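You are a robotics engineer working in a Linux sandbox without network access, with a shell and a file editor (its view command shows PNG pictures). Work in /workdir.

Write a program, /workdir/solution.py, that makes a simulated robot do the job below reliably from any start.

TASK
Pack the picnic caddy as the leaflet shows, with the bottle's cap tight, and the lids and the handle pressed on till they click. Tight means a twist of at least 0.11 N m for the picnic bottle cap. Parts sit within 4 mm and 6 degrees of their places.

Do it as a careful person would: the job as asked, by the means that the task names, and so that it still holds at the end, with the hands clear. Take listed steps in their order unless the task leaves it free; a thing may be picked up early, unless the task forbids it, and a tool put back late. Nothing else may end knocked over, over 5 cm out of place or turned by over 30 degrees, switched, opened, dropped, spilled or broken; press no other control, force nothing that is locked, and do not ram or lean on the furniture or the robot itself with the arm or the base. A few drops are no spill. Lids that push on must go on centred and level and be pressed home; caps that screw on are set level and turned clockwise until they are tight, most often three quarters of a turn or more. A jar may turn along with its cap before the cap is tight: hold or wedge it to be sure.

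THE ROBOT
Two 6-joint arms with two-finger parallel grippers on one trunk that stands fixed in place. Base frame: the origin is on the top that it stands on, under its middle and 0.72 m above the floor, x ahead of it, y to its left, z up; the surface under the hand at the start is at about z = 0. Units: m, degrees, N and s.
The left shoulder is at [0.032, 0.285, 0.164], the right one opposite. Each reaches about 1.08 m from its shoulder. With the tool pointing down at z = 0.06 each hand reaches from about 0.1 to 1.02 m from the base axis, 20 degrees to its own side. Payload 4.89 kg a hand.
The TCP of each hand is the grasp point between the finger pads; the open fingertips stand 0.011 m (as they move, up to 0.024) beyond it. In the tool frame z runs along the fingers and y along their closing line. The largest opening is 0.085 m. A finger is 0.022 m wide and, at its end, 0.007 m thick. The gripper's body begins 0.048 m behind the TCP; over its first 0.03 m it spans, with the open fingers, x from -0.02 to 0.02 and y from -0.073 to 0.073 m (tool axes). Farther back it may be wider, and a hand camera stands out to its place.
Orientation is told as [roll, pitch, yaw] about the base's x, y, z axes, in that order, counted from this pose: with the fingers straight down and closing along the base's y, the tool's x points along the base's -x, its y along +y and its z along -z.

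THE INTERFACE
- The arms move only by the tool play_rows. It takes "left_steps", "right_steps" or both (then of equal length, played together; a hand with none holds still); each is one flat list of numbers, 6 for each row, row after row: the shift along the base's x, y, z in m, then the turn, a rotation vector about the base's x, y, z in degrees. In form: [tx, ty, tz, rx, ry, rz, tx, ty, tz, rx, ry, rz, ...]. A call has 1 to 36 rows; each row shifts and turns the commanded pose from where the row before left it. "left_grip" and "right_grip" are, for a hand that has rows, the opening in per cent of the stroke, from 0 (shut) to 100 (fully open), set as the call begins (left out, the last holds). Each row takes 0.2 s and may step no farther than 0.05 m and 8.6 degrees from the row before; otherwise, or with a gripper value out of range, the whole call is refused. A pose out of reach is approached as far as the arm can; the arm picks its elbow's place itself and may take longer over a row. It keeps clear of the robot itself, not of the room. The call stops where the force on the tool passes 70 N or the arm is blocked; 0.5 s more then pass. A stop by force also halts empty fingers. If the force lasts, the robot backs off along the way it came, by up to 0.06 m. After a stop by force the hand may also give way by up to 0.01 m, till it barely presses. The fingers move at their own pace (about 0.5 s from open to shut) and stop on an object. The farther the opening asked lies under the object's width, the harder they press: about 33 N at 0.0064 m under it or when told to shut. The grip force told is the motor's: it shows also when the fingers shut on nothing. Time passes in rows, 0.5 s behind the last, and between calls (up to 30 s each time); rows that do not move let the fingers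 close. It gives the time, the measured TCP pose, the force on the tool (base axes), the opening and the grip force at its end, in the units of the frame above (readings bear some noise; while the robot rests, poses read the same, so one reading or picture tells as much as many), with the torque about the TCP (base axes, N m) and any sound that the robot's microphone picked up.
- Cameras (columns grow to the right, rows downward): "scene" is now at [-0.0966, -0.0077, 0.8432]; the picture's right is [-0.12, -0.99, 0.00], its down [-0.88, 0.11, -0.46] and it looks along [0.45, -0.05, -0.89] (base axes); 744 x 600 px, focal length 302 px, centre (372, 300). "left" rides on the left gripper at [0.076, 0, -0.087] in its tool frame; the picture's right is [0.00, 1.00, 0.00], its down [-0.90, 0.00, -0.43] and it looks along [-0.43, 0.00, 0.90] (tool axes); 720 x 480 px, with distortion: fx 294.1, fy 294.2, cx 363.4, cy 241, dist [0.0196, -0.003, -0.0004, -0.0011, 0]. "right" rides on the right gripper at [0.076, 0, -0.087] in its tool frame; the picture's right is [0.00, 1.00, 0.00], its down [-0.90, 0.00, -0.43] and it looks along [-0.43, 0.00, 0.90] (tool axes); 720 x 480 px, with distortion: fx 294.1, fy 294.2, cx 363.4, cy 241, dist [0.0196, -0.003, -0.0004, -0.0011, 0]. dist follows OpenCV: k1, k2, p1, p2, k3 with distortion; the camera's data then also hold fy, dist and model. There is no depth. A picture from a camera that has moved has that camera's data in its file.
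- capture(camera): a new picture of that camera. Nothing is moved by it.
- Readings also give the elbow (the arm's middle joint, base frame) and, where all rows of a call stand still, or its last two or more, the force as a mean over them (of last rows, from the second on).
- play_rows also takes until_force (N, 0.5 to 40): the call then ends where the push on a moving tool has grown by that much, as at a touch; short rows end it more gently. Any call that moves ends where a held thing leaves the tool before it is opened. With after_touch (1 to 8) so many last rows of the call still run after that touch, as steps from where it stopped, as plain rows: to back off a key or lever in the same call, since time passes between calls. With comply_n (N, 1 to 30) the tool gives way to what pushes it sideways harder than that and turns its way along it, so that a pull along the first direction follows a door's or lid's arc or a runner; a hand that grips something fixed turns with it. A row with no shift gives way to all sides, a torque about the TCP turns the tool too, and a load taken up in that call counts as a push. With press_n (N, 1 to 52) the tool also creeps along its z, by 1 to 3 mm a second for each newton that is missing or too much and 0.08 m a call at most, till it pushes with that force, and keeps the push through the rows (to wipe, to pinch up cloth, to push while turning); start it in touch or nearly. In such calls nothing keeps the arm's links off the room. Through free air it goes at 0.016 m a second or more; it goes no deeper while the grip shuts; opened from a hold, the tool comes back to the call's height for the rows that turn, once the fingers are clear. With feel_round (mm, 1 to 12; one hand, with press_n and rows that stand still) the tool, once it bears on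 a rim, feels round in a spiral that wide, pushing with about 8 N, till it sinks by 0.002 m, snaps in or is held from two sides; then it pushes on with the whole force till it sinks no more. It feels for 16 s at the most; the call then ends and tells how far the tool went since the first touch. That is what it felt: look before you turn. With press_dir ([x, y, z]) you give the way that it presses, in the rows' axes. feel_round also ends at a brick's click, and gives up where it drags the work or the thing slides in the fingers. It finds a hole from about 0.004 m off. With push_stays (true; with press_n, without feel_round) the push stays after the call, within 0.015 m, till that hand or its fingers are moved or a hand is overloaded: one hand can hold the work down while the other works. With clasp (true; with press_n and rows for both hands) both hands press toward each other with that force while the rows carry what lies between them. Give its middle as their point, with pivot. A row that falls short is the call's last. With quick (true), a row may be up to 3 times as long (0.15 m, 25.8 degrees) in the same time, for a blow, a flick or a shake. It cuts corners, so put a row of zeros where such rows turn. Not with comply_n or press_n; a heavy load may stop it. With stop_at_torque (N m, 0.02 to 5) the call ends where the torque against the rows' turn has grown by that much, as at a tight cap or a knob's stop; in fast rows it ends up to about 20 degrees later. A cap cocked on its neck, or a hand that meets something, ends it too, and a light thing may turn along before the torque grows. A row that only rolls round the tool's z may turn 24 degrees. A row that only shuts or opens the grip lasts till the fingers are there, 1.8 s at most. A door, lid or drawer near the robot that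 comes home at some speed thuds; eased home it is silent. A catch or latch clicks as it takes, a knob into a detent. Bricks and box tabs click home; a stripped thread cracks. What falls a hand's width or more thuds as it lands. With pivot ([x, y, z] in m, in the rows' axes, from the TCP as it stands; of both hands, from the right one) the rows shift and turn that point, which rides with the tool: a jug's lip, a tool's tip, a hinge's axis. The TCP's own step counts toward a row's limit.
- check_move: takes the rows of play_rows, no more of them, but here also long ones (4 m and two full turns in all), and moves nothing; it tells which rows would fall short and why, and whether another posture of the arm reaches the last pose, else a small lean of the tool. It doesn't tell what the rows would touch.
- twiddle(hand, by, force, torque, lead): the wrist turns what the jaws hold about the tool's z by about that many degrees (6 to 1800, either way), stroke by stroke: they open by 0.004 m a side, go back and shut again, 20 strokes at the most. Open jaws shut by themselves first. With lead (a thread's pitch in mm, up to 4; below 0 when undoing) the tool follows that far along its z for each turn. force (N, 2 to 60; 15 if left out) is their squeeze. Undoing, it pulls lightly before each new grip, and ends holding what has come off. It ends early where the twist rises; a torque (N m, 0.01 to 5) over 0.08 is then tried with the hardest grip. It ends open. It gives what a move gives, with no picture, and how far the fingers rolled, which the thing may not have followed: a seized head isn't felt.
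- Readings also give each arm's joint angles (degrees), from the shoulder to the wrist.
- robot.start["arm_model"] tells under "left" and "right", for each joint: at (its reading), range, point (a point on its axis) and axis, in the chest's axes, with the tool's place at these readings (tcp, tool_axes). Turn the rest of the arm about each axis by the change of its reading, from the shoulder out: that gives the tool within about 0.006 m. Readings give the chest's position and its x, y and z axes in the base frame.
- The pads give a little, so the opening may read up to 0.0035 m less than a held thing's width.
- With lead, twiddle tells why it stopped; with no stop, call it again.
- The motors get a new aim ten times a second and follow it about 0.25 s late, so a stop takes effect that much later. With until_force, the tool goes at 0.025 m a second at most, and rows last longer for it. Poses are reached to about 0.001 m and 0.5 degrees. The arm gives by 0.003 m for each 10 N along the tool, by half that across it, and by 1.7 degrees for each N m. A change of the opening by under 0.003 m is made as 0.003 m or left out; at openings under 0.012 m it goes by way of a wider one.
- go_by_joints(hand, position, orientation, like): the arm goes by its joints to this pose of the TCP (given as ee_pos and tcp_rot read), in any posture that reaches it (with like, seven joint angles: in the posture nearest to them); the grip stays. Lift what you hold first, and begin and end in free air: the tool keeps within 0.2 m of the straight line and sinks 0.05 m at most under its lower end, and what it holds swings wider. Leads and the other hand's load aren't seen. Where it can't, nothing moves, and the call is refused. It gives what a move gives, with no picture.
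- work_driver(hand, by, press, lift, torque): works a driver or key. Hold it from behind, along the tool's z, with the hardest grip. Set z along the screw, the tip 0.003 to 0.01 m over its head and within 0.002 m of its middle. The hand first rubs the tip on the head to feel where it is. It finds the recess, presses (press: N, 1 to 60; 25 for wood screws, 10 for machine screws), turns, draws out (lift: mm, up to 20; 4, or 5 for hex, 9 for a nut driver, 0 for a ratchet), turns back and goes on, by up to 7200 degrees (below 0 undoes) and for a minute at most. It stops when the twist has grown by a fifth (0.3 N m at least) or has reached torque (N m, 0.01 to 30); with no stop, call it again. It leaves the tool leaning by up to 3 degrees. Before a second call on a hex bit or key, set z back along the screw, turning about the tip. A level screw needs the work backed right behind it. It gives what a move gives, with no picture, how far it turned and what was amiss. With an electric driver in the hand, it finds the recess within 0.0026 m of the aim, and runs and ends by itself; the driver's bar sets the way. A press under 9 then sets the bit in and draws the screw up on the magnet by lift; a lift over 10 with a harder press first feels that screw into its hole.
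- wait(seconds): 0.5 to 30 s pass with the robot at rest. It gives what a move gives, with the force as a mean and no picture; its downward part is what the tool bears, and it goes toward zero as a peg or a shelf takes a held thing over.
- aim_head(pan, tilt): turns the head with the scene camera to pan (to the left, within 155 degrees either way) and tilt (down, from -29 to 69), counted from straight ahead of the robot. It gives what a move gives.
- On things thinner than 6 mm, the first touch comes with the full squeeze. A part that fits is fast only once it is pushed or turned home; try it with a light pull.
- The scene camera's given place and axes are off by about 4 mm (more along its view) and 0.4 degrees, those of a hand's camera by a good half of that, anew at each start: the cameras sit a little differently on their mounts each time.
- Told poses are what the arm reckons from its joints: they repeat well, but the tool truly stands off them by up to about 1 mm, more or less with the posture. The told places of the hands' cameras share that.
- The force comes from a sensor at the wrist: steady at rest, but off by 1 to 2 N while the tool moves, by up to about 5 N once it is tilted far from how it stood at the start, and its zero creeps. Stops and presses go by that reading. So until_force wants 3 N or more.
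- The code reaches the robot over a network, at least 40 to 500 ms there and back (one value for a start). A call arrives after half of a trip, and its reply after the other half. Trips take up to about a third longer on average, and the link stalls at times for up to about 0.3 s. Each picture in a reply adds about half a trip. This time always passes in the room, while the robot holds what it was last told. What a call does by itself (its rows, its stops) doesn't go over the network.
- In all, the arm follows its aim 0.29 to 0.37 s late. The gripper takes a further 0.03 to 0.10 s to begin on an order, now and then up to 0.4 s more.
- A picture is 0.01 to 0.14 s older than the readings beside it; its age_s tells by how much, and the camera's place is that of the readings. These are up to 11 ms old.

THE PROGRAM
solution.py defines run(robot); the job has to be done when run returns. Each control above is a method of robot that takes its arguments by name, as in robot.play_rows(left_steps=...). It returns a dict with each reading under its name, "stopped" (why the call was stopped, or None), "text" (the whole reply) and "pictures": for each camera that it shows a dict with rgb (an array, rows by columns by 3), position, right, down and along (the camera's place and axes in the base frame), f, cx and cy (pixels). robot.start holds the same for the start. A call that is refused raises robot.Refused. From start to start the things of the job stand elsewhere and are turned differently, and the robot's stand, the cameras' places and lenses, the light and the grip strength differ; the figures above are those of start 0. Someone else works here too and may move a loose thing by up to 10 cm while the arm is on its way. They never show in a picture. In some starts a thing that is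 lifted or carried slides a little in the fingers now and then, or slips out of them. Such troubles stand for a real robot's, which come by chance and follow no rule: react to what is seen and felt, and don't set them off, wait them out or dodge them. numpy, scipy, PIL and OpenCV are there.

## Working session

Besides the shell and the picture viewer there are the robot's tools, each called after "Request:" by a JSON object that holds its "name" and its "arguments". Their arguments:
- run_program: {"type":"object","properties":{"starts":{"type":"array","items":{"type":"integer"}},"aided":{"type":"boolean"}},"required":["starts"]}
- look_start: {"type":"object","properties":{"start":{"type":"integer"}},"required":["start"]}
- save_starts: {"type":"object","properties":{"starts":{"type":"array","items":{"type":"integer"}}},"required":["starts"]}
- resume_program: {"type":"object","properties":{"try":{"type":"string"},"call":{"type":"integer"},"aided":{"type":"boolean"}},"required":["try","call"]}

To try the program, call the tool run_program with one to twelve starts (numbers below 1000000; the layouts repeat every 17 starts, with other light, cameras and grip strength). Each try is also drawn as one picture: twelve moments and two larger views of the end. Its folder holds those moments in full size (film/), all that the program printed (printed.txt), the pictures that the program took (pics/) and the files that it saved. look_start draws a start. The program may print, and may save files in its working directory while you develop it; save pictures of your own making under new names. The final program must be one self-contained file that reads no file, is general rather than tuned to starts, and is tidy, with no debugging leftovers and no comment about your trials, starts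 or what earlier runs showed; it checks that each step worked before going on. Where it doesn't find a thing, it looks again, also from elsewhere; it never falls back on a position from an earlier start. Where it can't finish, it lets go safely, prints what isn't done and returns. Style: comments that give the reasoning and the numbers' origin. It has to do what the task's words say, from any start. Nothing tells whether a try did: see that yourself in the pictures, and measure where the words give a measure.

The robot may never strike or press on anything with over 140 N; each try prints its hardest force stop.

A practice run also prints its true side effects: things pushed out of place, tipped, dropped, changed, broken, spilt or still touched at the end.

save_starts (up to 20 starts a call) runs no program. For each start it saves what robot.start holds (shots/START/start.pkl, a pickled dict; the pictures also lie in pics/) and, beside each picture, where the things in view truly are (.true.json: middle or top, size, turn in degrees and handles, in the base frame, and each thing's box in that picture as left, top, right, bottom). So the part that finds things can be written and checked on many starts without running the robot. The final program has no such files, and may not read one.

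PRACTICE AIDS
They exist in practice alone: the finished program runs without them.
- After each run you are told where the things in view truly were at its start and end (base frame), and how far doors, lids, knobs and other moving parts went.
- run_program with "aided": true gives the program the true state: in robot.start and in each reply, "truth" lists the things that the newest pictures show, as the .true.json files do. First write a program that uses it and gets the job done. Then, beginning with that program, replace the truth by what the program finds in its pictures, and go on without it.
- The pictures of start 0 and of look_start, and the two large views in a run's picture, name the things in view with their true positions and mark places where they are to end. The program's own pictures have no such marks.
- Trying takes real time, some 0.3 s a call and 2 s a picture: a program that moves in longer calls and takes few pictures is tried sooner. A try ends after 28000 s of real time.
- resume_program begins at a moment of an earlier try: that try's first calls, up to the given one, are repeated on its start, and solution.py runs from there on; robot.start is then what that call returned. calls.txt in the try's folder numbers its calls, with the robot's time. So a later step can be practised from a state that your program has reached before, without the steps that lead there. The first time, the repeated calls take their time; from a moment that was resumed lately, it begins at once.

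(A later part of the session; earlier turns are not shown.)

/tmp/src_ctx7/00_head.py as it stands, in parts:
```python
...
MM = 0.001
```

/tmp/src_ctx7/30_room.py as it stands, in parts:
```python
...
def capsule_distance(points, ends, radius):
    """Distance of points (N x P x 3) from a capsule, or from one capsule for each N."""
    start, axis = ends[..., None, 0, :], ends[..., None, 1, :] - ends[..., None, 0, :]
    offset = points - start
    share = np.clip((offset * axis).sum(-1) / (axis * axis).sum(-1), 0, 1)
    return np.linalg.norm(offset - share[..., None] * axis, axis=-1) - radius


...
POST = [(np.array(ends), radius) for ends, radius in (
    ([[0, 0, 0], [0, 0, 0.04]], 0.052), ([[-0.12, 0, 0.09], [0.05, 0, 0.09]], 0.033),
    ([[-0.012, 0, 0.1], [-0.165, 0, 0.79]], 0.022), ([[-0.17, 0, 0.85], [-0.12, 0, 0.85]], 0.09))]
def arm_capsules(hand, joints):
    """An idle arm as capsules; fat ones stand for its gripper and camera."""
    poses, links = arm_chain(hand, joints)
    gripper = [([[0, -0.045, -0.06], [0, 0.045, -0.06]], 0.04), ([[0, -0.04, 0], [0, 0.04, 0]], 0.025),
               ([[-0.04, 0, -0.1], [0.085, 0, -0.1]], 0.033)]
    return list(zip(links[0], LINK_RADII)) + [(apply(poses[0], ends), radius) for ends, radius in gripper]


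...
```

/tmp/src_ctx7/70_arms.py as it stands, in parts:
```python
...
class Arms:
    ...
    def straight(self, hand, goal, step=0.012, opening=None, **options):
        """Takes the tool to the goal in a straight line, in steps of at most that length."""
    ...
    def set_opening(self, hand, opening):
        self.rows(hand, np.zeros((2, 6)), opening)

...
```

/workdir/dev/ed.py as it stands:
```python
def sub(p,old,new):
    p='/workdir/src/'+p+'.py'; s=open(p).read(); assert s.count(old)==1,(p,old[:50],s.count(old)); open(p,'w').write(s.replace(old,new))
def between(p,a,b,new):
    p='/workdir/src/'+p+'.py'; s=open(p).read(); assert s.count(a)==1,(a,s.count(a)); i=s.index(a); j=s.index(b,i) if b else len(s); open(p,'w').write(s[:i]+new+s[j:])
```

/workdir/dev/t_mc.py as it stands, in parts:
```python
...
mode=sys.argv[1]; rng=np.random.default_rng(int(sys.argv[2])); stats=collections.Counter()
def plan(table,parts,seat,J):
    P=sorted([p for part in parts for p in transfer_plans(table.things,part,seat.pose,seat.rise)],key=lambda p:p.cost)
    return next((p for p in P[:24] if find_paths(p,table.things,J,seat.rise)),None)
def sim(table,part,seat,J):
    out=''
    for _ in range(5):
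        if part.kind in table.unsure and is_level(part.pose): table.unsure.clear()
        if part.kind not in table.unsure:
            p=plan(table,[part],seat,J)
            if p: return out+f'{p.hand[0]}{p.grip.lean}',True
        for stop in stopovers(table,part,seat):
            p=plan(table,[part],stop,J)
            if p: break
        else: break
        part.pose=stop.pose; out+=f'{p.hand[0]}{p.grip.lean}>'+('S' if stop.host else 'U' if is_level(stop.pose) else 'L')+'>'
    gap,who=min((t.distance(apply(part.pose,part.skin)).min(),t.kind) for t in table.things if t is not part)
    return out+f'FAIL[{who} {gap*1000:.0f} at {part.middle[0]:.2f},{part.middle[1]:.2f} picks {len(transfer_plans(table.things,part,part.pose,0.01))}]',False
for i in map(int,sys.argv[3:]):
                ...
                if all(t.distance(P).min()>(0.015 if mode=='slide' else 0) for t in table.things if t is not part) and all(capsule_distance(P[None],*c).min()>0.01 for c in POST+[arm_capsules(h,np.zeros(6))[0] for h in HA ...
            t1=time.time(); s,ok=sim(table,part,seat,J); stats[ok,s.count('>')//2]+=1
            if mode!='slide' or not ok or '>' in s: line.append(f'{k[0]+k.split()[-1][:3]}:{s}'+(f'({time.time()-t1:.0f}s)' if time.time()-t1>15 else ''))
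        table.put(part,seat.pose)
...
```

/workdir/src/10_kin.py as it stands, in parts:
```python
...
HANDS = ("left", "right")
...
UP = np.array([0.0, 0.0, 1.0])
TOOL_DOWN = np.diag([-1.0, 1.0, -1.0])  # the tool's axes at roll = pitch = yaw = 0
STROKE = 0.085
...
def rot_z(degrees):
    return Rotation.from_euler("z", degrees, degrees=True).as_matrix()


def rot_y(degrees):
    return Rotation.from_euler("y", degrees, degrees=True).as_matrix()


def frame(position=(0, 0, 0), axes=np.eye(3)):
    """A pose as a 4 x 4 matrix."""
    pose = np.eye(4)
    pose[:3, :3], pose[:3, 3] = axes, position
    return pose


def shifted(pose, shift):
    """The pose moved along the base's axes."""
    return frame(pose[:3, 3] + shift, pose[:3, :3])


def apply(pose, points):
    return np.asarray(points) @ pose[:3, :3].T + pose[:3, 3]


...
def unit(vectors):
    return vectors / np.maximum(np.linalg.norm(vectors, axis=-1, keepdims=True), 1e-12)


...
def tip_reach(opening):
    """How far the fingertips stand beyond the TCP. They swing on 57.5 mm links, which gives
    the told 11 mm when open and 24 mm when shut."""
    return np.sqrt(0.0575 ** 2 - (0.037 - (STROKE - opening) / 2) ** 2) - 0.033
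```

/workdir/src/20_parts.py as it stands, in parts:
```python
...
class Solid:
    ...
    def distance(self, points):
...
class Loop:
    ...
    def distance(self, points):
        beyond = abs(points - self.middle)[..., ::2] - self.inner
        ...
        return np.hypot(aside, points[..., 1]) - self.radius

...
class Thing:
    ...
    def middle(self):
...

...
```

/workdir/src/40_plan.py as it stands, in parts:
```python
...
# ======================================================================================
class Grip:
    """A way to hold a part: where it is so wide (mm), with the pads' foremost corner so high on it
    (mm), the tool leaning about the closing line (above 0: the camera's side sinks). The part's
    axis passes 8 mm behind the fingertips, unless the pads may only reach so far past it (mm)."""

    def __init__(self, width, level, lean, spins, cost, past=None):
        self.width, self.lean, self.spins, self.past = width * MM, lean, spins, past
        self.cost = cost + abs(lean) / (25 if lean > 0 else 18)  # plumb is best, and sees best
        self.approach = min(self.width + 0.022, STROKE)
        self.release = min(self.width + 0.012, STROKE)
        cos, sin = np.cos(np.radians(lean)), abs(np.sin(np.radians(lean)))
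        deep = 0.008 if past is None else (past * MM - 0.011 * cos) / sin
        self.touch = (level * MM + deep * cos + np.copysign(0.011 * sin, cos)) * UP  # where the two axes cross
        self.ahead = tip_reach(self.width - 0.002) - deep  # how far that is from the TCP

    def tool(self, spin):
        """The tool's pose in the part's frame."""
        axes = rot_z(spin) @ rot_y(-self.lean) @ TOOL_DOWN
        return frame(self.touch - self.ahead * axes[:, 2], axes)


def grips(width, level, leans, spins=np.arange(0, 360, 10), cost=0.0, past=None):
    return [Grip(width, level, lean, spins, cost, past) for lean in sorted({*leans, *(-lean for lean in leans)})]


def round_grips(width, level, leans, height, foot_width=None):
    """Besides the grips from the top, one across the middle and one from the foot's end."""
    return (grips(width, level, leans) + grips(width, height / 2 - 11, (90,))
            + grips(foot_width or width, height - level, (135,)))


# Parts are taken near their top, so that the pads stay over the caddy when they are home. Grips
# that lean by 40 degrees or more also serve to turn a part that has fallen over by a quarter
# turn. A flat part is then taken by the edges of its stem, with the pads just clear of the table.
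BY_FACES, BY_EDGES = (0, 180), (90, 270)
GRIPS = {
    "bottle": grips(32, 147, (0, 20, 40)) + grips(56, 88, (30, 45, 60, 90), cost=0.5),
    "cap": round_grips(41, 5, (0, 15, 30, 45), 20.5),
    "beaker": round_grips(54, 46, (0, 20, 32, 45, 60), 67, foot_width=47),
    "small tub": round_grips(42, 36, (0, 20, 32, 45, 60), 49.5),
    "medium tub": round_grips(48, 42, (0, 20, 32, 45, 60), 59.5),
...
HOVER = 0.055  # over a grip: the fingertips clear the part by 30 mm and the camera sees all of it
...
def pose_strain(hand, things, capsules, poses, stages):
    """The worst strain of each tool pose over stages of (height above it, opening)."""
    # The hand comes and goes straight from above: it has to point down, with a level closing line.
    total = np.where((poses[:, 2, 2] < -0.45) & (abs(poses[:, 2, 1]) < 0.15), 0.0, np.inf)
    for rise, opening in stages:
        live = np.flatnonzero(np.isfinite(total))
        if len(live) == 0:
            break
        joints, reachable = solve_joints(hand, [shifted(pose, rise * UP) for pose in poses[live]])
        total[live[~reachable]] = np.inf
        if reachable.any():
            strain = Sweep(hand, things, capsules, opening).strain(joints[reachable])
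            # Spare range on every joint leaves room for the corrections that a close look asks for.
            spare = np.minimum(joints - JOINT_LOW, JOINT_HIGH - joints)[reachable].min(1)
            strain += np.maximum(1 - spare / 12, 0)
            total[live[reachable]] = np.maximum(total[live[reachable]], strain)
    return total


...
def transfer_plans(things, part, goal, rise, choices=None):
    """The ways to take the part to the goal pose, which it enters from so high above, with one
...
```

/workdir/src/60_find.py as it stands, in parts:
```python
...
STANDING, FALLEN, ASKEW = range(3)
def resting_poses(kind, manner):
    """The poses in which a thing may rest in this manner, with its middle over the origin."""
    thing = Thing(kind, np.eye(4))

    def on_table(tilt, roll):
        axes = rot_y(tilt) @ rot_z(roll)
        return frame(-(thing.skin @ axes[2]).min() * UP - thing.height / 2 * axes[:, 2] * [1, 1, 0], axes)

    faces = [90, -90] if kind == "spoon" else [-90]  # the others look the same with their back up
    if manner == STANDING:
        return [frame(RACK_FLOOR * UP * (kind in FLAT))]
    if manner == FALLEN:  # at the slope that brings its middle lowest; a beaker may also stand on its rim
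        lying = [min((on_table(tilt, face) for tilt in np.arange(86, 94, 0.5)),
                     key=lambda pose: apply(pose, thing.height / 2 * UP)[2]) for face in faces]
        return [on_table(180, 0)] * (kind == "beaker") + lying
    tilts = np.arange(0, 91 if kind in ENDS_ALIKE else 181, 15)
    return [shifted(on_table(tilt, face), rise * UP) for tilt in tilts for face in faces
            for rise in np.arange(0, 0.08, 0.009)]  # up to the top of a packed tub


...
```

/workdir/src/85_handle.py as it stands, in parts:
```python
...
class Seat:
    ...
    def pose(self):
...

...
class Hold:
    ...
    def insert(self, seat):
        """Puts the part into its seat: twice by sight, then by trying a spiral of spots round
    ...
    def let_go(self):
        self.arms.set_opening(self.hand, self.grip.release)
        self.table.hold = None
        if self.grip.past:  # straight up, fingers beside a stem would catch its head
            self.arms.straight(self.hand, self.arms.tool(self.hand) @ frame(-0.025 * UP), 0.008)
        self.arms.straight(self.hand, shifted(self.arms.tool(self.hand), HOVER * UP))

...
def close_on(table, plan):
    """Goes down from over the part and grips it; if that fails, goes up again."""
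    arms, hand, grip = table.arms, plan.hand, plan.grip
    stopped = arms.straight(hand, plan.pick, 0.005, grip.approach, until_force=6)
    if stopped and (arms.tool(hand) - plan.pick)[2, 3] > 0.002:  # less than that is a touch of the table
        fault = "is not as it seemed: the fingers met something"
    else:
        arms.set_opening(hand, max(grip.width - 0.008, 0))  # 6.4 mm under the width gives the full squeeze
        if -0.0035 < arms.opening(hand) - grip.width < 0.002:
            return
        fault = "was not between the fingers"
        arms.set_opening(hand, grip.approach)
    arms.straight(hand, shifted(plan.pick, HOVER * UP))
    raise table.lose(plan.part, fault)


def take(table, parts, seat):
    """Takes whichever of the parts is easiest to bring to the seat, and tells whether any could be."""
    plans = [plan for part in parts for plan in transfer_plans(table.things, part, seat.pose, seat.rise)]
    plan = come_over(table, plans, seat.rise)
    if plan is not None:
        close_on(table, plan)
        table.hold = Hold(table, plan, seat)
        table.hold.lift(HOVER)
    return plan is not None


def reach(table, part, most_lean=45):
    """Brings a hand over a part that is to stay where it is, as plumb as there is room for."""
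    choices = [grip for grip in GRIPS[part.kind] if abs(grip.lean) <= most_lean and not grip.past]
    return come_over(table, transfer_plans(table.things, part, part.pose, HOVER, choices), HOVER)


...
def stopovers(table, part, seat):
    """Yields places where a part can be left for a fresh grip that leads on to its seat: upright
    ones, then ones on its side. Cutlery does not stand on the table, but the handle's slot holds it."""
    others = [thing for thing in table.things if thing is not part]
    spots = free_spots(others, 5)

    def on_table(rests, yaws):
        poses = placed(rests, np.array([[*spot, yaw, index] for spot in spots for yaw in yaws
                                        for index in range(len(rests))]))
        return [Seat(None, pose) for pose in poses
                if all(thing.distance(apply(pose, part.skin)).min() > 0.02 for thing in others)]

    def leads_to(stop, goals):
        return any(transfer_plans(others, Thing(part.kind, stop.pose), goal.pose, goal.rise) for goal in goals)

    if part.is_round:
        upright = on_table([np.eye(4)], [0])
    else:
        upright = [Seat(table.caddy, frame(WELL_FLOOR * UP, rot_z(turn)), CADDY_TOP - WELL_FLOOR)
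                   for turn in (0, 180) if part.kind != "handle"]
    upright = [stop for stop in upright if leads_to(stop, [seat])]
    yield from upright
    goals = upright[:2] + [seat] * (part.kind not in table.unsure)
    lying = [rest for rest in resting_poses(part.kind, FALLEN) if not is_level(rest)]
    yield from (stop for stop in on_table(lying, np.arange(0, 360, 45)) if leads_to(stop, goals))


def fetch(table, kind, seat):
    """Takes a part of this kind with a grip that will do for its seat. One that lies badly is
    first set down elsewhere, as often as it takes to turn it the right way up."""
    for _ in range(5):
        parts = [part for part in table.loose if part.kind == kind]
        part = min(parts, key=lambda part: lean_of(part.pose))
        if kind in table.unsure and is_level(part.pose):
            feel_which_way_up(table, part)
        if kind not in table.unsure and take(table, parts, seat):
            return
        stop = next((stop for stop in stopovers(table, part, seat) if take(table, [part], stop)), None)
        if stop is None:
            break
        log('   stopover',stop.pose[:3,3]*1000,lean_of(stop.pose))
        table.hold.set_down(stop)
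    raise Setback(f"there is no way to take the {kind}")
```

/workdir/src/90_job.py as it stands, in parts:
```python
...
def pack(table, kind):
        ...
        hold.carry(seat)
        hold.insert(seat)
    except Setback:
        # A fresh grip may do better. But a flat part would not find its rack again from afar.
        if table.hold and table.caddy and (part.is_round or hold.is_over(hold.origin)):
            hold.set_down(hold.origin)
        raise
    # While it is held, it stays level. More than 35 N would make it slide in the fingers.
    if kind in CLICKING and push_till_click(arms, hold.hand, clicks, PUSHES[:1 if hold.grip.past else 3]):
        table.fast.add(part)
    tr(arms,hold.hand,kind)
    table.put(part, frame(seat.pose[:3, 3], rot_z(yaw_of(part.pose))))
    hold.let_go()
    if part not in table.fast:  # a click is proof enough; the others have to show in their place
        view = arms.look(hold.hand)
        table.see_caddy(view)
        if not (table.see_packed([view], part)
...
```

```bash
cd /workdir && for s in 18 22 25 26; do echo "--- $s"; grep -E "DROP|  true \[|search|offers|SETBACK|stopover|plan |^==" runs/026_start$s/log.txt | sed 's/array//g; s/np.float64//g; s/  */ /g' | awk '/^DROP /{p=1} p' | cut -c1-260 | uniq | head -22; done
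```

```text
--- 18
--- 22
DROP beaker f 0.33665930105251124 tilt 0
 true [('beaker', [0.521, -0.394, 0.027], -12.0, 83), ('beaker', [0.421, 0.125, 0.034], -132.0, 0)]
SETBACK the beaker has slipped out of the fingers
 search ['beaker'] 3 1s [('beaker', ([ 522., -396., 27.]), 90)]
 offers [((0.46), 'beaker', ([ 522., -396., 27.]), 90), ((0.32), 'beaker', ([ 533., -386., 27.]), 90), ((0.3), 'beaker', ([ 526., -396., 27.]), 90), ((0.29), 'beaker', ([ 530., -402., 27.]), 90)]
== pack the beaker
 plan right lean 0 cost 1.13
 true [('caddy', [0.365, -0.232, 0.018], -87.0, 0, [0.0, 0.036]), ('beaker', [0.521, -0.394, 0.027], -12.0, 83, [-0.006, 0.06]), ('beaker', [0.409, -0.308, 0.04], 158.0, 0, [0.006, 0.074])]
 true [('beaker', [0.521, -0.394, 0.027], -12.0, 83, [-0.006, 0.06]), ('beaker', [0.409, -0.308, 0.04], 158.0, 0, [0.006, 0.074])]
== pack the beaker
 plan right lean -45 cost 4.27
SETBACK the beaker has slipped out of the fingers
 search ['beaker'] 3 1s [('beaker', ([ 530., -347., 27.]), 90)]
 offers [((0.47), 'beaker', ([ 530., -347., 27.]), 90), ((0.29), 'beaker', ([ 525., -344., 27.]), 90), ((0.28), 'beaker', ([ 524., -337., 27.]), 90), ((0.27), 'beaker', ([ 516., -350., 27.]), 90)]
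== pack the beaker
 plan right lean 60 cost 4.62
 true [('beaker', [0.41, -0.308, 0.077], 21.0, 0, [0.043, 0.111]), ('beaker', [0.409, -0.308, 0.04], 158.0, 0, [0.006, 0.074])]
== pack the spoon
 plan right lean 0 cost 0.88
DROP spoon f 0.536053783329207 tilt 0
 true [('spoon', [0.288, -0.423, 0.003], -84.0, 90)]
SETBACK the spoon has slipped out of the fingers
--- 25
DROP beaker f 0.33897221547787726 tilt 0
 true [('beaker', [0.18, -0.465, 0.034], 116.0, 0), ('beaker', [0.352, 0.116, 0.034], -137.0, 0)]
SETBACK the beaker has slipped out of the fingers
 search ['beaker'] 3 0s [('beaker', ([352., 116., 34.]), 0)]
 offers [((0.66), 'beaker', ([352., 116., 34.]), 0), ((0.14), 'beaker', ([336., 113., 34.]), 0)]
== pack the beaker
 plan right lean 0 cost 1.02
 true [('caddy', [0.278, -0.11, 0.018], -179.0, 0, [0.0, 0.036]), ('beaker', [0.199, -0.15, 0.04], -157.0, 0, [0.006, 0.074])]
 true [('beaker', [0.199, -0.15, 0.04], -157.0, 0, [0.006, 0.074])]
== pack the beaker
 plan right lean 45 cost 3.3
 true [('beaker', [0.2, -0.149, 0.077], -123.0, 0, [0.043, 0.111]), ('beaker', [0.199, -0.15, 0.04], -156.0, 0, [0.006, 0.074])]
== pack the spoon
 plan right lean 0 cost 0.74
DROP spoon f 0.7009676728486667 tilt 0
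 true [('spoon', [0.347, -0.236, 0.003], 88.0, 90)]
SETBACK the spoon has slipped out of the fingers
 search ['spoon'] 3 1s [('spoon', ([ 345., -236., 3.]), 90)]
 offers [((0.57), 'spoon', ([ 345., -236., 3.]), 90), ((0.57), 'spoon', ([ 345., -236., 3.]), 90), ((0.57), 'spoon', ([ 345., -236., 3.]), 90), ((0.5), 'spoon', ([ 344., -236., 2.]), 90)]
== pack the spoon
SETBACK there is no way to take the spoon
== pack the spoon
--- 26
DROP beaker f 0.5557123977942566 tilt 0
 true [('beaker', [0.411, -0.099, 0.027], -31.0, 83), ('beaker', [0.509, 0.19, 0.034], -51.0, 0)]
SETBACK the beaker has slipped out of the fingers
 search ['beaker'] 3 8s [('beaker', ([411., -99., 27.]), 83)]
 offers [((0.64), 'beaker', ([411., -99., 27.]), 83), ((0.45), 'beaker', ([ 411., -101., 27.]), 90), ((0.38), 'beaker', ([418., -95., 47.]), 97), ((0.38), 'beaker', ([423., -90., 24.]), 102)]
== pack the beaker
 plan left lean 0 cost 1.08
 true [('caddy', [0.287, 0.027, 0.018], -2.0, 0, [0.0, 0.036]), ('beaker', [0.411, -0.099, 0.027], -31.0, 83, [-0.011, 0.066]), ('beaker', [0.369, 0.065, 0.04], -53.0, 0, [0.006, 0.074])]
 true [('beaker', [0.411, -0.099, 0.027], -31.0, 83, [-0.011, 0.066]), ('beaker', [0.369, 0.065, 0.04], -53.0, 0, [0.006, 0.074])]
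== pack the beaker
SETBACK there is no way to take the beaker
== pack the beaker
SETBACK there is no way to take the beaker
== pack the beaker
SETBACK there is no way to take the beaker
== pack the beaker
SETBACK there is no way to take the beaker
== pack the beaker
SETBACK there is no way to take the beaker
== pack the beaker
SETBACK there is no way to take the beaker
== pack the beaker
```

```bash
cd /workdir && sed 's/array//g; s/np.float64//g; s/  */ /g' runs/026_start18/log.txt | grep -v " off " | awk '/^== pack the bottle/{p=1} p' | cut -c1-230 | head -32; echo; sed 's/array//g; s/np.float64//g; s/  */ /g' runs/026_start22/log.txt | grep -v " off " | awk '/plan right lean -45/{p=1} p' | cut -c1-200 | head -16; echo; sed 's/array//g; s/np.float64//g; s/  */ /g' runs/026_start22/log.txt | awk '/DROP spoon/{p=1} p' | awk '/search/{p=1} p' | cut -c1-200 | head -24
```

```text
== pack the bottle
#63 t=148 play_ l n=13 p=[293.2 362.5 700. ] F=[ 0. -0.2 -0.1] T=[ 0.07 -0.03 -0.03] w=85.1/0 
#64 t=149 play_ r n=2 {'right_grip': 100.0} p=[ 420.3 -285.7 369.1] F=[ 0.2 -0.8 -0.1] T=[ 0.13 0.03 -0.03] w=85.1/0 
 plan right lean 0 cost 0.99
#66 t=152 play_ r n=9 p=[ 581. -326.8 225.9] F=[-0.6 -0.3 0.3] T=[ 0.04 -0.08 0.01] w=85.1/0 
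#67 capture right shot20
 fit bottle d=[-0.52 -0.65 0. ] r=[0. 0. 0.] share=0.64 n=128 err=[-0. -0.2 0. ]
#68 t=153 play_ r n=3 p=[ 581.1 -326.7 211.1] F=[-0.4 -1. 0.2] T=[ 0.15 -0.04 0.02] w=85.1/0 
#69 capture right shot21
 fit bottle d=[0.04 0.08 0. ] r=[0. 0. 0.] share=0.63 n=128 err=[-0. -0.1 0. ]
#70 t=156 play_ r n=10 {'until_force': 6, 'right_grip': 63.529} p=[ 581.4 -326.9 170.4] F=[ 0. -0.3 0.3] T=[0.07 0.02 0.01] w=54.0/0 
#71 t=158 play_ r n=2 {'right_grip': 28.235} p=[ 581.3 -326.9 170.6] F=[-0.1 -1.2 0.3] T=[ 0.17 0.01 -0.01] w=31.9/34 
#72 t=160 play_ r n=8 p=[ 580.8 -326.8 225. ] F=[-0.4 0. 0. ] T=[ 0. -0.07 -0.01] w=21.3/0 STOP stopped in row 8 (right hand): the held thing left the tool; 
SETBACK the bottle has slipped out of the fingers
#74 t=162 play_ r n=6 p=[ 580.1 -326.8 249.8] F=[-0.9 -0.4 0. ] T=[ 0.07 -0.11 -0.03] w=24.1/0 
#75 capture right shot22
#77 t=168 play_ r n=21 p=[ 581. -326.8 300.5] F=[-0.2 -0.3 -0.6] T=[ 0.08 -0.03 -0.03] w=24.1/0 
#78 capture right shot23
#80 t=173 play_ r n=21 p=[ 580.4 -326.7 249.9] F=[-0.3 -0.1 -0.2] T=[0.04 0. 0. ] w=24.1/0 
#81 capture right shot24
 search ['bottle'] 3 1s [('bottle', ([ 581., -226., 28.]), 90)]
 offers [((0.58), 'bottle', ([ 581., -226., 28.]), 90), ((0.29), 'bottle', ([ 581., -227., 28.]), 90), ((0.29), 'bottle', ([ 581., -227., 28.]), 90), ((0.28), 'bottle', ([ 588., -226., 28.]), 90)]
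== pack the bottle
SETBACK there is no way to take the bottle
== pack the bottle
SETBACK there is no way to take the bottle
== pack the bottle
SETBACK there is no way to take the bottle
== pack the bottle
SETBACK there is no way to take the bottle
== pack the bottle
SETBACK there is no way to take the bottle

 plan right lean -45 cost 4.27
#189 t=400 play_ r n=36 p=[ 523.9 -361.8 109.8] F=[ 0.1 -0.7 0.7] T=[ 0.12 -0.02 0.01] w=85.2/0 
#190 t=402 play_ r n=6 p=[ 530.5 -361.9 91.3] F=[ 0.6 -0.8 1.5] T=[ 0.22 0.01 -0.03] w=85.2/0 
#191 capture right shot51
 fit beaker d=[-0.67 0.11 0. ] r=[0. 0. 0.47] share=0.39 n=106 err=[ 0.5 -1.7 0.2]
#192 t=404 play_ r n=3 p=[ 529. -361.5 75.7] F=[ 0.8 -0.7 1. ] T=[ 0.16 0.04 -0.06] w=85.2/0 
#193 capture right shot52
 fit beaker d=[-0.65 -0.72 0. ] r=[ 0. -0. -0.97] share=0.40 n=103 err=[-0.2 -2.4 0.2]
#194 t=407 play_ r n=9 {'until_force': 6, 'right_grip': 89.412} p=[ 528.7 -362.6 36.8] F=[ 0.9 -0.8 1.1] T=[ 0.18 0.05 -0.05] w=76.4/0 
#195 t=409 play_ r n=2 {'right_grip': 54.118} p=[ 528.7 -362.6 37. ] F=[ 1.1 -0.9 1.2] T=[ 0.18 0.08 -0.08] w=54.0/31 
#196 t=412 play_ r n=8 p=[ 529.2 -362.8 92. ] F=[ 1. -1.1 0.2] T=[ 0.12 0.08 -0.1 ] w=45.2/0 STOP stopped in row 8 (right hand): the held thing left the tool; 
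SETBACK the beaker has slipped out of the fingers
#198 t=416 play_ r n=14 p=[ 521. -396.5 249.6] F=[-0.4 -0.7 0.1] T=[ 0.1 -0.06 0.01] w=45.2/0 
#199 capture right shot53
#201 t=421 play_ r n=21 p=[ 522. -396.6 300.1] F=[-0.4 -0.3 0. ] T=[ 0.04 -0.06 0.01] w=45.2/0 
#202 capture right shot54

 search ['spoon'] 3 1s [('spoon', ([ 290., -424., 3.]), 90)]
 offers [((0.56), 'spoon', ([ 290., -424., 3.]), 90), ((0.56), 'spoon', ([ 290., -424., 3.]), 90), ((0.5), 'spoon', ([ 291., -424., 2.]), 90), ((0.5), 'spoon', ([ 291., -424., 2.]), 90)]
== pack the spoon
#254 t=517 play_ r n=16 p=[ 294.1 -362.4 699.5] F=[ 0.4 -0.1 0.2] T=[0.02 0.06 0. ] w=0.0/31 
 off [ 0.33 0.09 -0.5 ] [-0.06 -0.21 0.2 ]
#255 t=518 play_ l n=2 {'left_grip': 100.0} p=[293.9 361.5 700.3] F=[ 0.5 -0.3 -0.6] T=[0.02 0.07 0. ] w=84.8/0 
 plan left lean 90 cost 8.34
#257 t=526 play_ l n=35 p=[ 299.2 -422.7 82.1] F=[ 0.2 -0.5 0. ] T=[ 0.05 0.01 -0.01] w=84.8/0 
 off [-0. 0.21 0.24] [-0.03 0.3 -0.07]
#258 capture left shot69
 fit spoon d=[-0.21 0.94 0. ] r=[-0. -0. 0.11] share=0.76 n=77 err=[1.3 0.1 0.2]
#259 t=528 play_ l n=3 p=[ 299. -421.6 66.8] F=[ 0.2 -0.5 -0.1] T=[0.05 0.01 0. ] w=84.8/0 
 off [ 0.01 0.35 -0.06] [-0.18 -0.22 -0.18]
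#260 capture left shot70
 fit spoon d=[ 0.05 -0.02 0. ] r=[ 0. -0. -0.01] share=0.77 n=77 err=[1.4 0.1 0.2]
#261 t=531 play_ l n=9 {'until_force': 6, 'left_grip': 40.0} p=[ 299. -421.8 26.9] F=[ 0.2 0. -0.6] T=[-0.01 0.02 0.01] w=34.1/0 
 off [-0.04 0.18 0.04] [ 0.03 -0.3 0.12]
#262 t=533 play_ l n=2 {'left_grip': 4.706} p=[ 299.1 -421.9 28.6] F=[-0.4 0.6 4.3] T=[ 0.05 -0.02 0.02] w=0.0/29 
#263 t=535 play_ l n=2 {'left_grip': 40.0} p=[ 299.1 -421.9 28.6] F=[ 0.2 -0.1 -0.6] T=[0. 0.02 0.01] w=34.1/0 
#264 t=537 play_ l n=6 p=[ 299. -421.5 80.2] F=[-0.1 -0.3 -0.7] T=[ 0.03 -0.01 0. ] w=34.1/0 
 off [-0.04 0.48 -1.66] [ 0.11 -0.09 0.12]
SETBACK the spoon was not between the fingers
#266 t=541 play_ l n=11 p=[ 248.8 -274.6 250.2] F=[ 0. -0.5 -0.6] T=[0.06 0. 0. ] w=34.1/0 
 off [-0.25 0.14 0.2 ] [ 0.19 -0.11 -0.05]
```

```bash
cd /workdir && python - <<'E'
import sys; sys.path.insert(0,'dev')
from ed import *
between('40_plan','class Grip:','HOVER =','''class Grip:
    """A way to hold a part: where it is so wide (mm), with the tool's axis meeting the part's so
    high up (mm) and so deep behind the fingertips (mm). The tool leans about its closing line
    (above 0: the camera's side sinks) and may be twisted about its own axis."""

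    def __init__(self, width, height, deep, lean, spins, cost=0.0, room=22, twist=0):
        self.width, self.height, self.lean, self.spins, self.twist = width * MM, height * MM, lean, spins, twist
        self.cost = cost + abs(lean) / (25 if lean > 0 else 18)  # plumb is best, and sees best
        self.approach = min(self.width + room * MM, STROKE)
        self.release = min(self.width + 0.012, self.approach)
        self.ahead = tip_reach(self.width - 0.002) - deep * MM  # from the TCP to where the axes meet
        self.by_edges = spins is BY_EDGES

    def tool(self, spin):
        """The tool's pose in the part's frame."""
        axes = rot_z(spin) @ rot_y(-self.lean) @ TOOL_DOWN @ rot_z(self.twist)
        return frame(self.height * UP - self.ahead * axes[:, 2], axes)


ALL_ROUND, BY_FACES, BY_EDGES = np.arange(0, 360, 10), (0, 180), (90, 270)


def both_ways(leans):
    """The leans to either side, each with the size of its cosine and its sine."""
    return [(lean, abs(np.cos(np.radians(lean))), abs(np.sin(np.radians(lean))))
            for lean in sorted({*leans, *(-lean for lean in leans)})]


def top_grips(width, low, leans, spins=ALL_ROUND, cost=0.0):
    """Grips with the lowest corner of the 22 mm wide pads so high on the part."""
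    return [Grip(width, low + 8 * cos + 11 * sin, 8, lean, spins, cost) for lean, cos, sin in both_ways(leans)]


def edge_grips(width, height, leans, past):
    """Grips on the edges of a flat part that lies on the table; the pads reach so far past its middle."""
    return [Grip(width, height, (past - 11 * cos) / sin, lean, BY_EDGES, 3, room=14)
            for lean, cos, sin in both_ways(leans)]


# Parts are taken near their top, so that the pads stay over the caddy when they are home. Grips
# that lean by 30 degrees or more also serve to stand a part up that lies on its side.
GRIPS = {
    "bottle": top_grips(32, 147, (0, 20, 40)) + top_grips(56, 88, (30, 45, 60), cost=0.5),
    "cap": top_grips(41, 5, (0, 15, 30, 45)),
    "beaker": top_grips(54, 46, (0, 20, 32, 45, 60)),
    "small tub": top_grips(42, 36, (0, 20, 32, 45, 60)),
    "medium tub": top_grips(48, 42, (0, 20, 32, 45, 60)),
    "large tub": top_grips(54, 50, (0, 20, 32, 45, 60)),
    "small lid": top_grips(49, 3, (0, 15, 30, 45)),
    "medium lid": top_grips(55, 3, (0, 15, 30, 45)),
    "large lid": top_grips(61, 3, (0, 15, 30, 45)),
    "fork": top_grips(4, 108, (0, 10, 20, 30), BY_FACES) + edge_grips(12, 50, (40, 50, 60), 0.8),
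    "spoon": top_grips(6, 106, (0, 10, 20, 30), BY_FACES) + edge_grips(12, 50, (40, 50, 60), 0.8),
    "handle": top_grips(11.5, 184, (0, 10, 20, 30), BY_FACES) + edge_grips(28, 112, (40, 50, 60), 5),
}


def any_grips(part):
    """Many more grips, for a part that has fallen and lies close to other things or on its head:
    all along it, from either end, with little room beside the pads, and across its two ends."""
    leans, length = (45, 68, 90, 112, 135), part.height / MM
    if part.kind == "handle":
        return [grip for height in (50, 80, 110, 135) for grip in edge_grips(28, height, leans, 5)]
    if not part.is_round:
        return [grip for height in (10, 33, 56) for grip in edge_grips(12, height, leans, 0.8)]
    width = 2 * part.shape[-1].half_x.max() / MM
    stations = {"bottle": [(56, 15), (56, 45), (56, 75), (56, 104), (32, 160)], "beaker": [(47, 8), (54, 38), (54, 60)]}
    stations = stations.get(part.kind, [(width, height) for height in (-3.5, length / 2, length + 3.5)])
    grips = [Grip(width, height, 8, lean, ALL_ROUND, room=10) for width, height in stations
             for lean, _, _ in both_ways(leans) if 0 < height < length or (height > 0) == (abs(lean) < 90)]
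    return grips + [Grip(length, length / 2, 8, lean, ALL_ROUND, room=10, twist=90) for lean in (90, -90) if length < 75]


''')
sub('85_handle','if self.grip.past:','if self.grip.by_edges:')
sub('85_handle','and not grip.past]','and not grip.by_edges]')
sub('90_job','hold.grip.past','hold.grip.by_edges')
sub('85_handle','''    else:
        arms.set_opening(hand, max(grip.width - 0.008, 0))''','''    else:
        if grip.by_edges and not stopped:  # fingertips that do not skim the table ride over a thin part
            arms.straight(hand, shifted(plan.pick, -0.004 * UP), 0.0007, until_force=3)
        arms.set_opening(hand, max(grip.width - 0.008, 0))''')
sub('60_find','''    if manner == FALLEN:  # at the slope that brings its middle lowest; a beaker may also stand on its rim
        lying = [min((on_table(tilt, face) for tilt in np.arange(86, 94, 0.5)),
                     key=lambda pose: apply(pose, thing.height / 2 * UP)[2]) for face in faces]
''','''    if manner == FALLEN:  # at the slope that brings its weight lowest; a beaker may also stand on its rim
        lying = [min((on_table(tilt, face) for tilt in np.arange(80, 100, 0.5)),
                     key=lambda pose: apply(pose, 0.42 * thing.height * UP)[2]) for face in faces]
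''')
E
```

```text
(no output)
```

```bash
cd /workdir && python - <<'E'
import sys; sys.path.insert(0,'dev')
from ed import *
sub('40_plan','''        self.cost = cost + abs(lean) / (25 if lean > 0 else 18)  # plumb is best, and sees best
''','''        self.cost = cost
''')
sub('40_plan','''    # The hand comes and goes straight from above: it has to point down, with a level closing line.
    total = np.where((poses[:, 2, 2] < -0.45) & (abs(poses[:, 2, 1]) < 0.15), 0.0, np.inf)
''','''    # The hand comes and goes straight from above: it has to point down, with its closing line within
    # 21 degrees of level. Plumb is best, and the camera sees more when its side sinks than when it rises.
    camera_side, closing, pointing = poses[:, 2, :3].T
    total = np.degrees(np.arccos(np.clip(-pointing, -1, 1))) / np.where(camera_side < 0, 50, 36)
    total[(pointing > -0.45) | (abs(closing) > 0.36)] = np.inf
''')
sub('40_plan','''            strain += np.maximum(1 - spare / 12, 0)
            total[live[reachable]] = np.maximum(total[live[reachable]], strain)
    return total
''','''            worst[live[reachable]] = np.maximum(worst[live[reachable]], strain + np.maximum(1 - spare / 12, 0))
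    return worst + leaning
''')
sub('40_plan','''    total = np.degrees(np.arccos(np.clip(-pointing, -1, 1))) / np.where(camera_side < 0, 50, 36)
    total[(pointing > -0.45) | (abs(closing) > 0.36)] = np.inf
''','''    leaning = np.degrees(np.arccos(np.clip(-pointing, -1, 1))) / np.where(camera_side < 0, 50, 36)
    worst = np.where((pointing < -0.45) & (abs(closing) < 0.36), 0.0, np.inf)
''')
sub('40_plan','np.flatnonzero(np.isfinite(total))','np.flatnonzero(np.isfinite(worst))')
sub('40_plan','        total[live[~reachable]] = np.inf','        worst[live[~reachable]] = np.inf')
sub('85_handle','''def take(table, parts, seat):
    """Takes whichever of the parts is easiest to bring to the seat, and tells whether any could be."""
    plans = [plan for part in parts for plan in transfer_plans(table.things, part, seat.pose, seat.rise)]
''','''def take(table, parts, seat, choices=None):
    """Takes whichever of the parts is easiest to bring to the seat, and tells whether any could be."""
    plans = [plan for part in parts for plan in transfer_plans(table.things, part, seat.pose, seat.rise, choices)]
''')
sub('85_handle','''    """Yields places where a part can be left for a fresh grip that leads on to its seat: upright
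    ones, then ones on its side. Cutlery does not stand on the table, but the handle's slot holds it."""''',
'''    """Yields places where a part can be left for a fresh grip that leads on to its seat, each with
    the grips to take it there: upright ones, then ones on its side. Cutlery does not stand on the
    table, but the handle's slot holds it."""''')
sub('85_handle','''    yield from upright
''','''    yield from ((stop, None) for stop in upright)
    picks = sorted(transfer_plans(others, part, part.pose, HOVER, any_grips(part)), key=lambda plan: plan.cost)
    choices = list(dict.fromkeys(plan.grip for plan in picks))[:6]
''')
sub('85_handle','''    yield from (stop for stop in on_table(lying, np.arange(0, 360, 45)) if leads_to(stop, goals))
''','''    yield from ((stop, choices) for stop in on_table(lying, np.arange(0, 360, 45)) if choices and leads_to(stop, goals))
''')
sub('85_handle','''next((stop for stop in stopovers(table, part, seat) if take(table, [part], stop)), None)''','''next((stop for stop, choices in stopovers(table, part, seat) if take(table, [part], stop, choices)), None)''')
E
cd dev; python - <<'E'
s=open('t_mc.py').read()
s=s.replace("def plan(table,parts,seat,J):","def plan(table,parts,seat,J,choices=None):").replace("seat.pose,seat.rise)],key","seat.pose,seat.rise,choices)],key")
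s=s.replace("for stop in stopovers(table,part,seat):\n            p=plan(table,[part],stop,J)","for stop,choices in stopovers(table,part,seat):\n            p=plan(table,[part],stop,J,choices)")
s=s.replace("part,part.pose,0.01))","part,part.pose,0.01,any_grips(part)))").replace("{p.grip.lean}>'","{p.grip.lean}{\"t\"*(p.grip.twist>0)}>'")
s=s.replace("            t1=time.time();","""            if mode=='lie' and part.is_round and rng.random()<0.7:  # rolls till it meets something
                d=unit(np.cross(part.pose[:3,2],UP))*rng.choice([-1,1])*0.002
                for _ in range(50):
                    P=apply(shifted(part.pose,d),part.skin)
                    if any(t.distance(P).min()<0 for t in table.things if t is not part) or any(capsule_distance(P[None],*c).min()<0 for c in POST+[arm_capsules(h,np.zeros(6))[0] for h in HANDS]): break
                    part.pose=shifted(part.pose,d)
            t1=time.time();""").replace("if mode!='slide' or not ok or '>' in s:","if not ok or time.time()-t1>20 or (mode!='lie' and '>' in s):")
open('t_mc.py','w').write(s)
E
export OMP_NUM_THREADS=1 OPENBLAS_NUM_THREADS=1; (timeout 570 python t_mc.py lie 2 0 1 2 3 4 5 > /tmp/p1 2>&1 &  timeout 570 python t_mc.py lie 3 8 9 10 11 12 13 > /tmp/p2 2>&1; wait); cat /tmp/p1 /tmp/p2
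```

```text
0 77s 
1 423s bbea:FAIL[rack 58 at 0.17,-0.47 picks 1](362s)
8 81s ffor:FAIL[rack 17 at 0.20,-0.42 picks 0]
9 95s ccap:FAIL[caddy 1 at 0.26,-0.08 picks 0]
10 74s 
11 79s sspo:FAIL[rack 14 at 0.33,-0.38 picks 0]
12 92s 
13 74s 
{(True, 0): 18, (True, 2): 24, (True, 1): 33, (False, 0): 3}
```

```bash
cd /workdir && ls && wc -l src/*.py && cat build.py
```

```text
build.py
dev
lg
lgs
mont.py
pics
runs
shots
sm
solution.py
src
start0
    13 src/00_head.py
   137 src/10_kin.py
   128 src/20_parts.py
   171 src/30_room.py
   193 src/40_plan.py
   337 src/50_see.py
   148 src/60_find.py
   114 src/70_arms.py
   222 src/80_table.py
   305 src/85_handle.py
   199 src/90_job.py
  1967 total
import glob,sys,pickle,base64
s=''.join(open(f).read() for f in sorted(glob.glob('/workdir/src/*.py')))
a=sys.argv[1:]; st=[f for f in a if f.endswith('.pkl')]
if a:
    if st:
        b=open(st[0],'rb').read(); print('call',pickle.loads(b)['n']); s+=f'\nimport pickle,base64\nRESUME=pickle.loads(base64.b64decode({base64.b64encode(b)!r}))\n'
    else: s+='\nRESUME=None\n'
for f in a:
    if f not in st: s+='\n\n'+open('/workdir/dev/'+f).read()
open('/workdir/solution.py','w').write(s); compile(s,'solution.py','exec'); print(len(s.split('\n')),'lines')
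```

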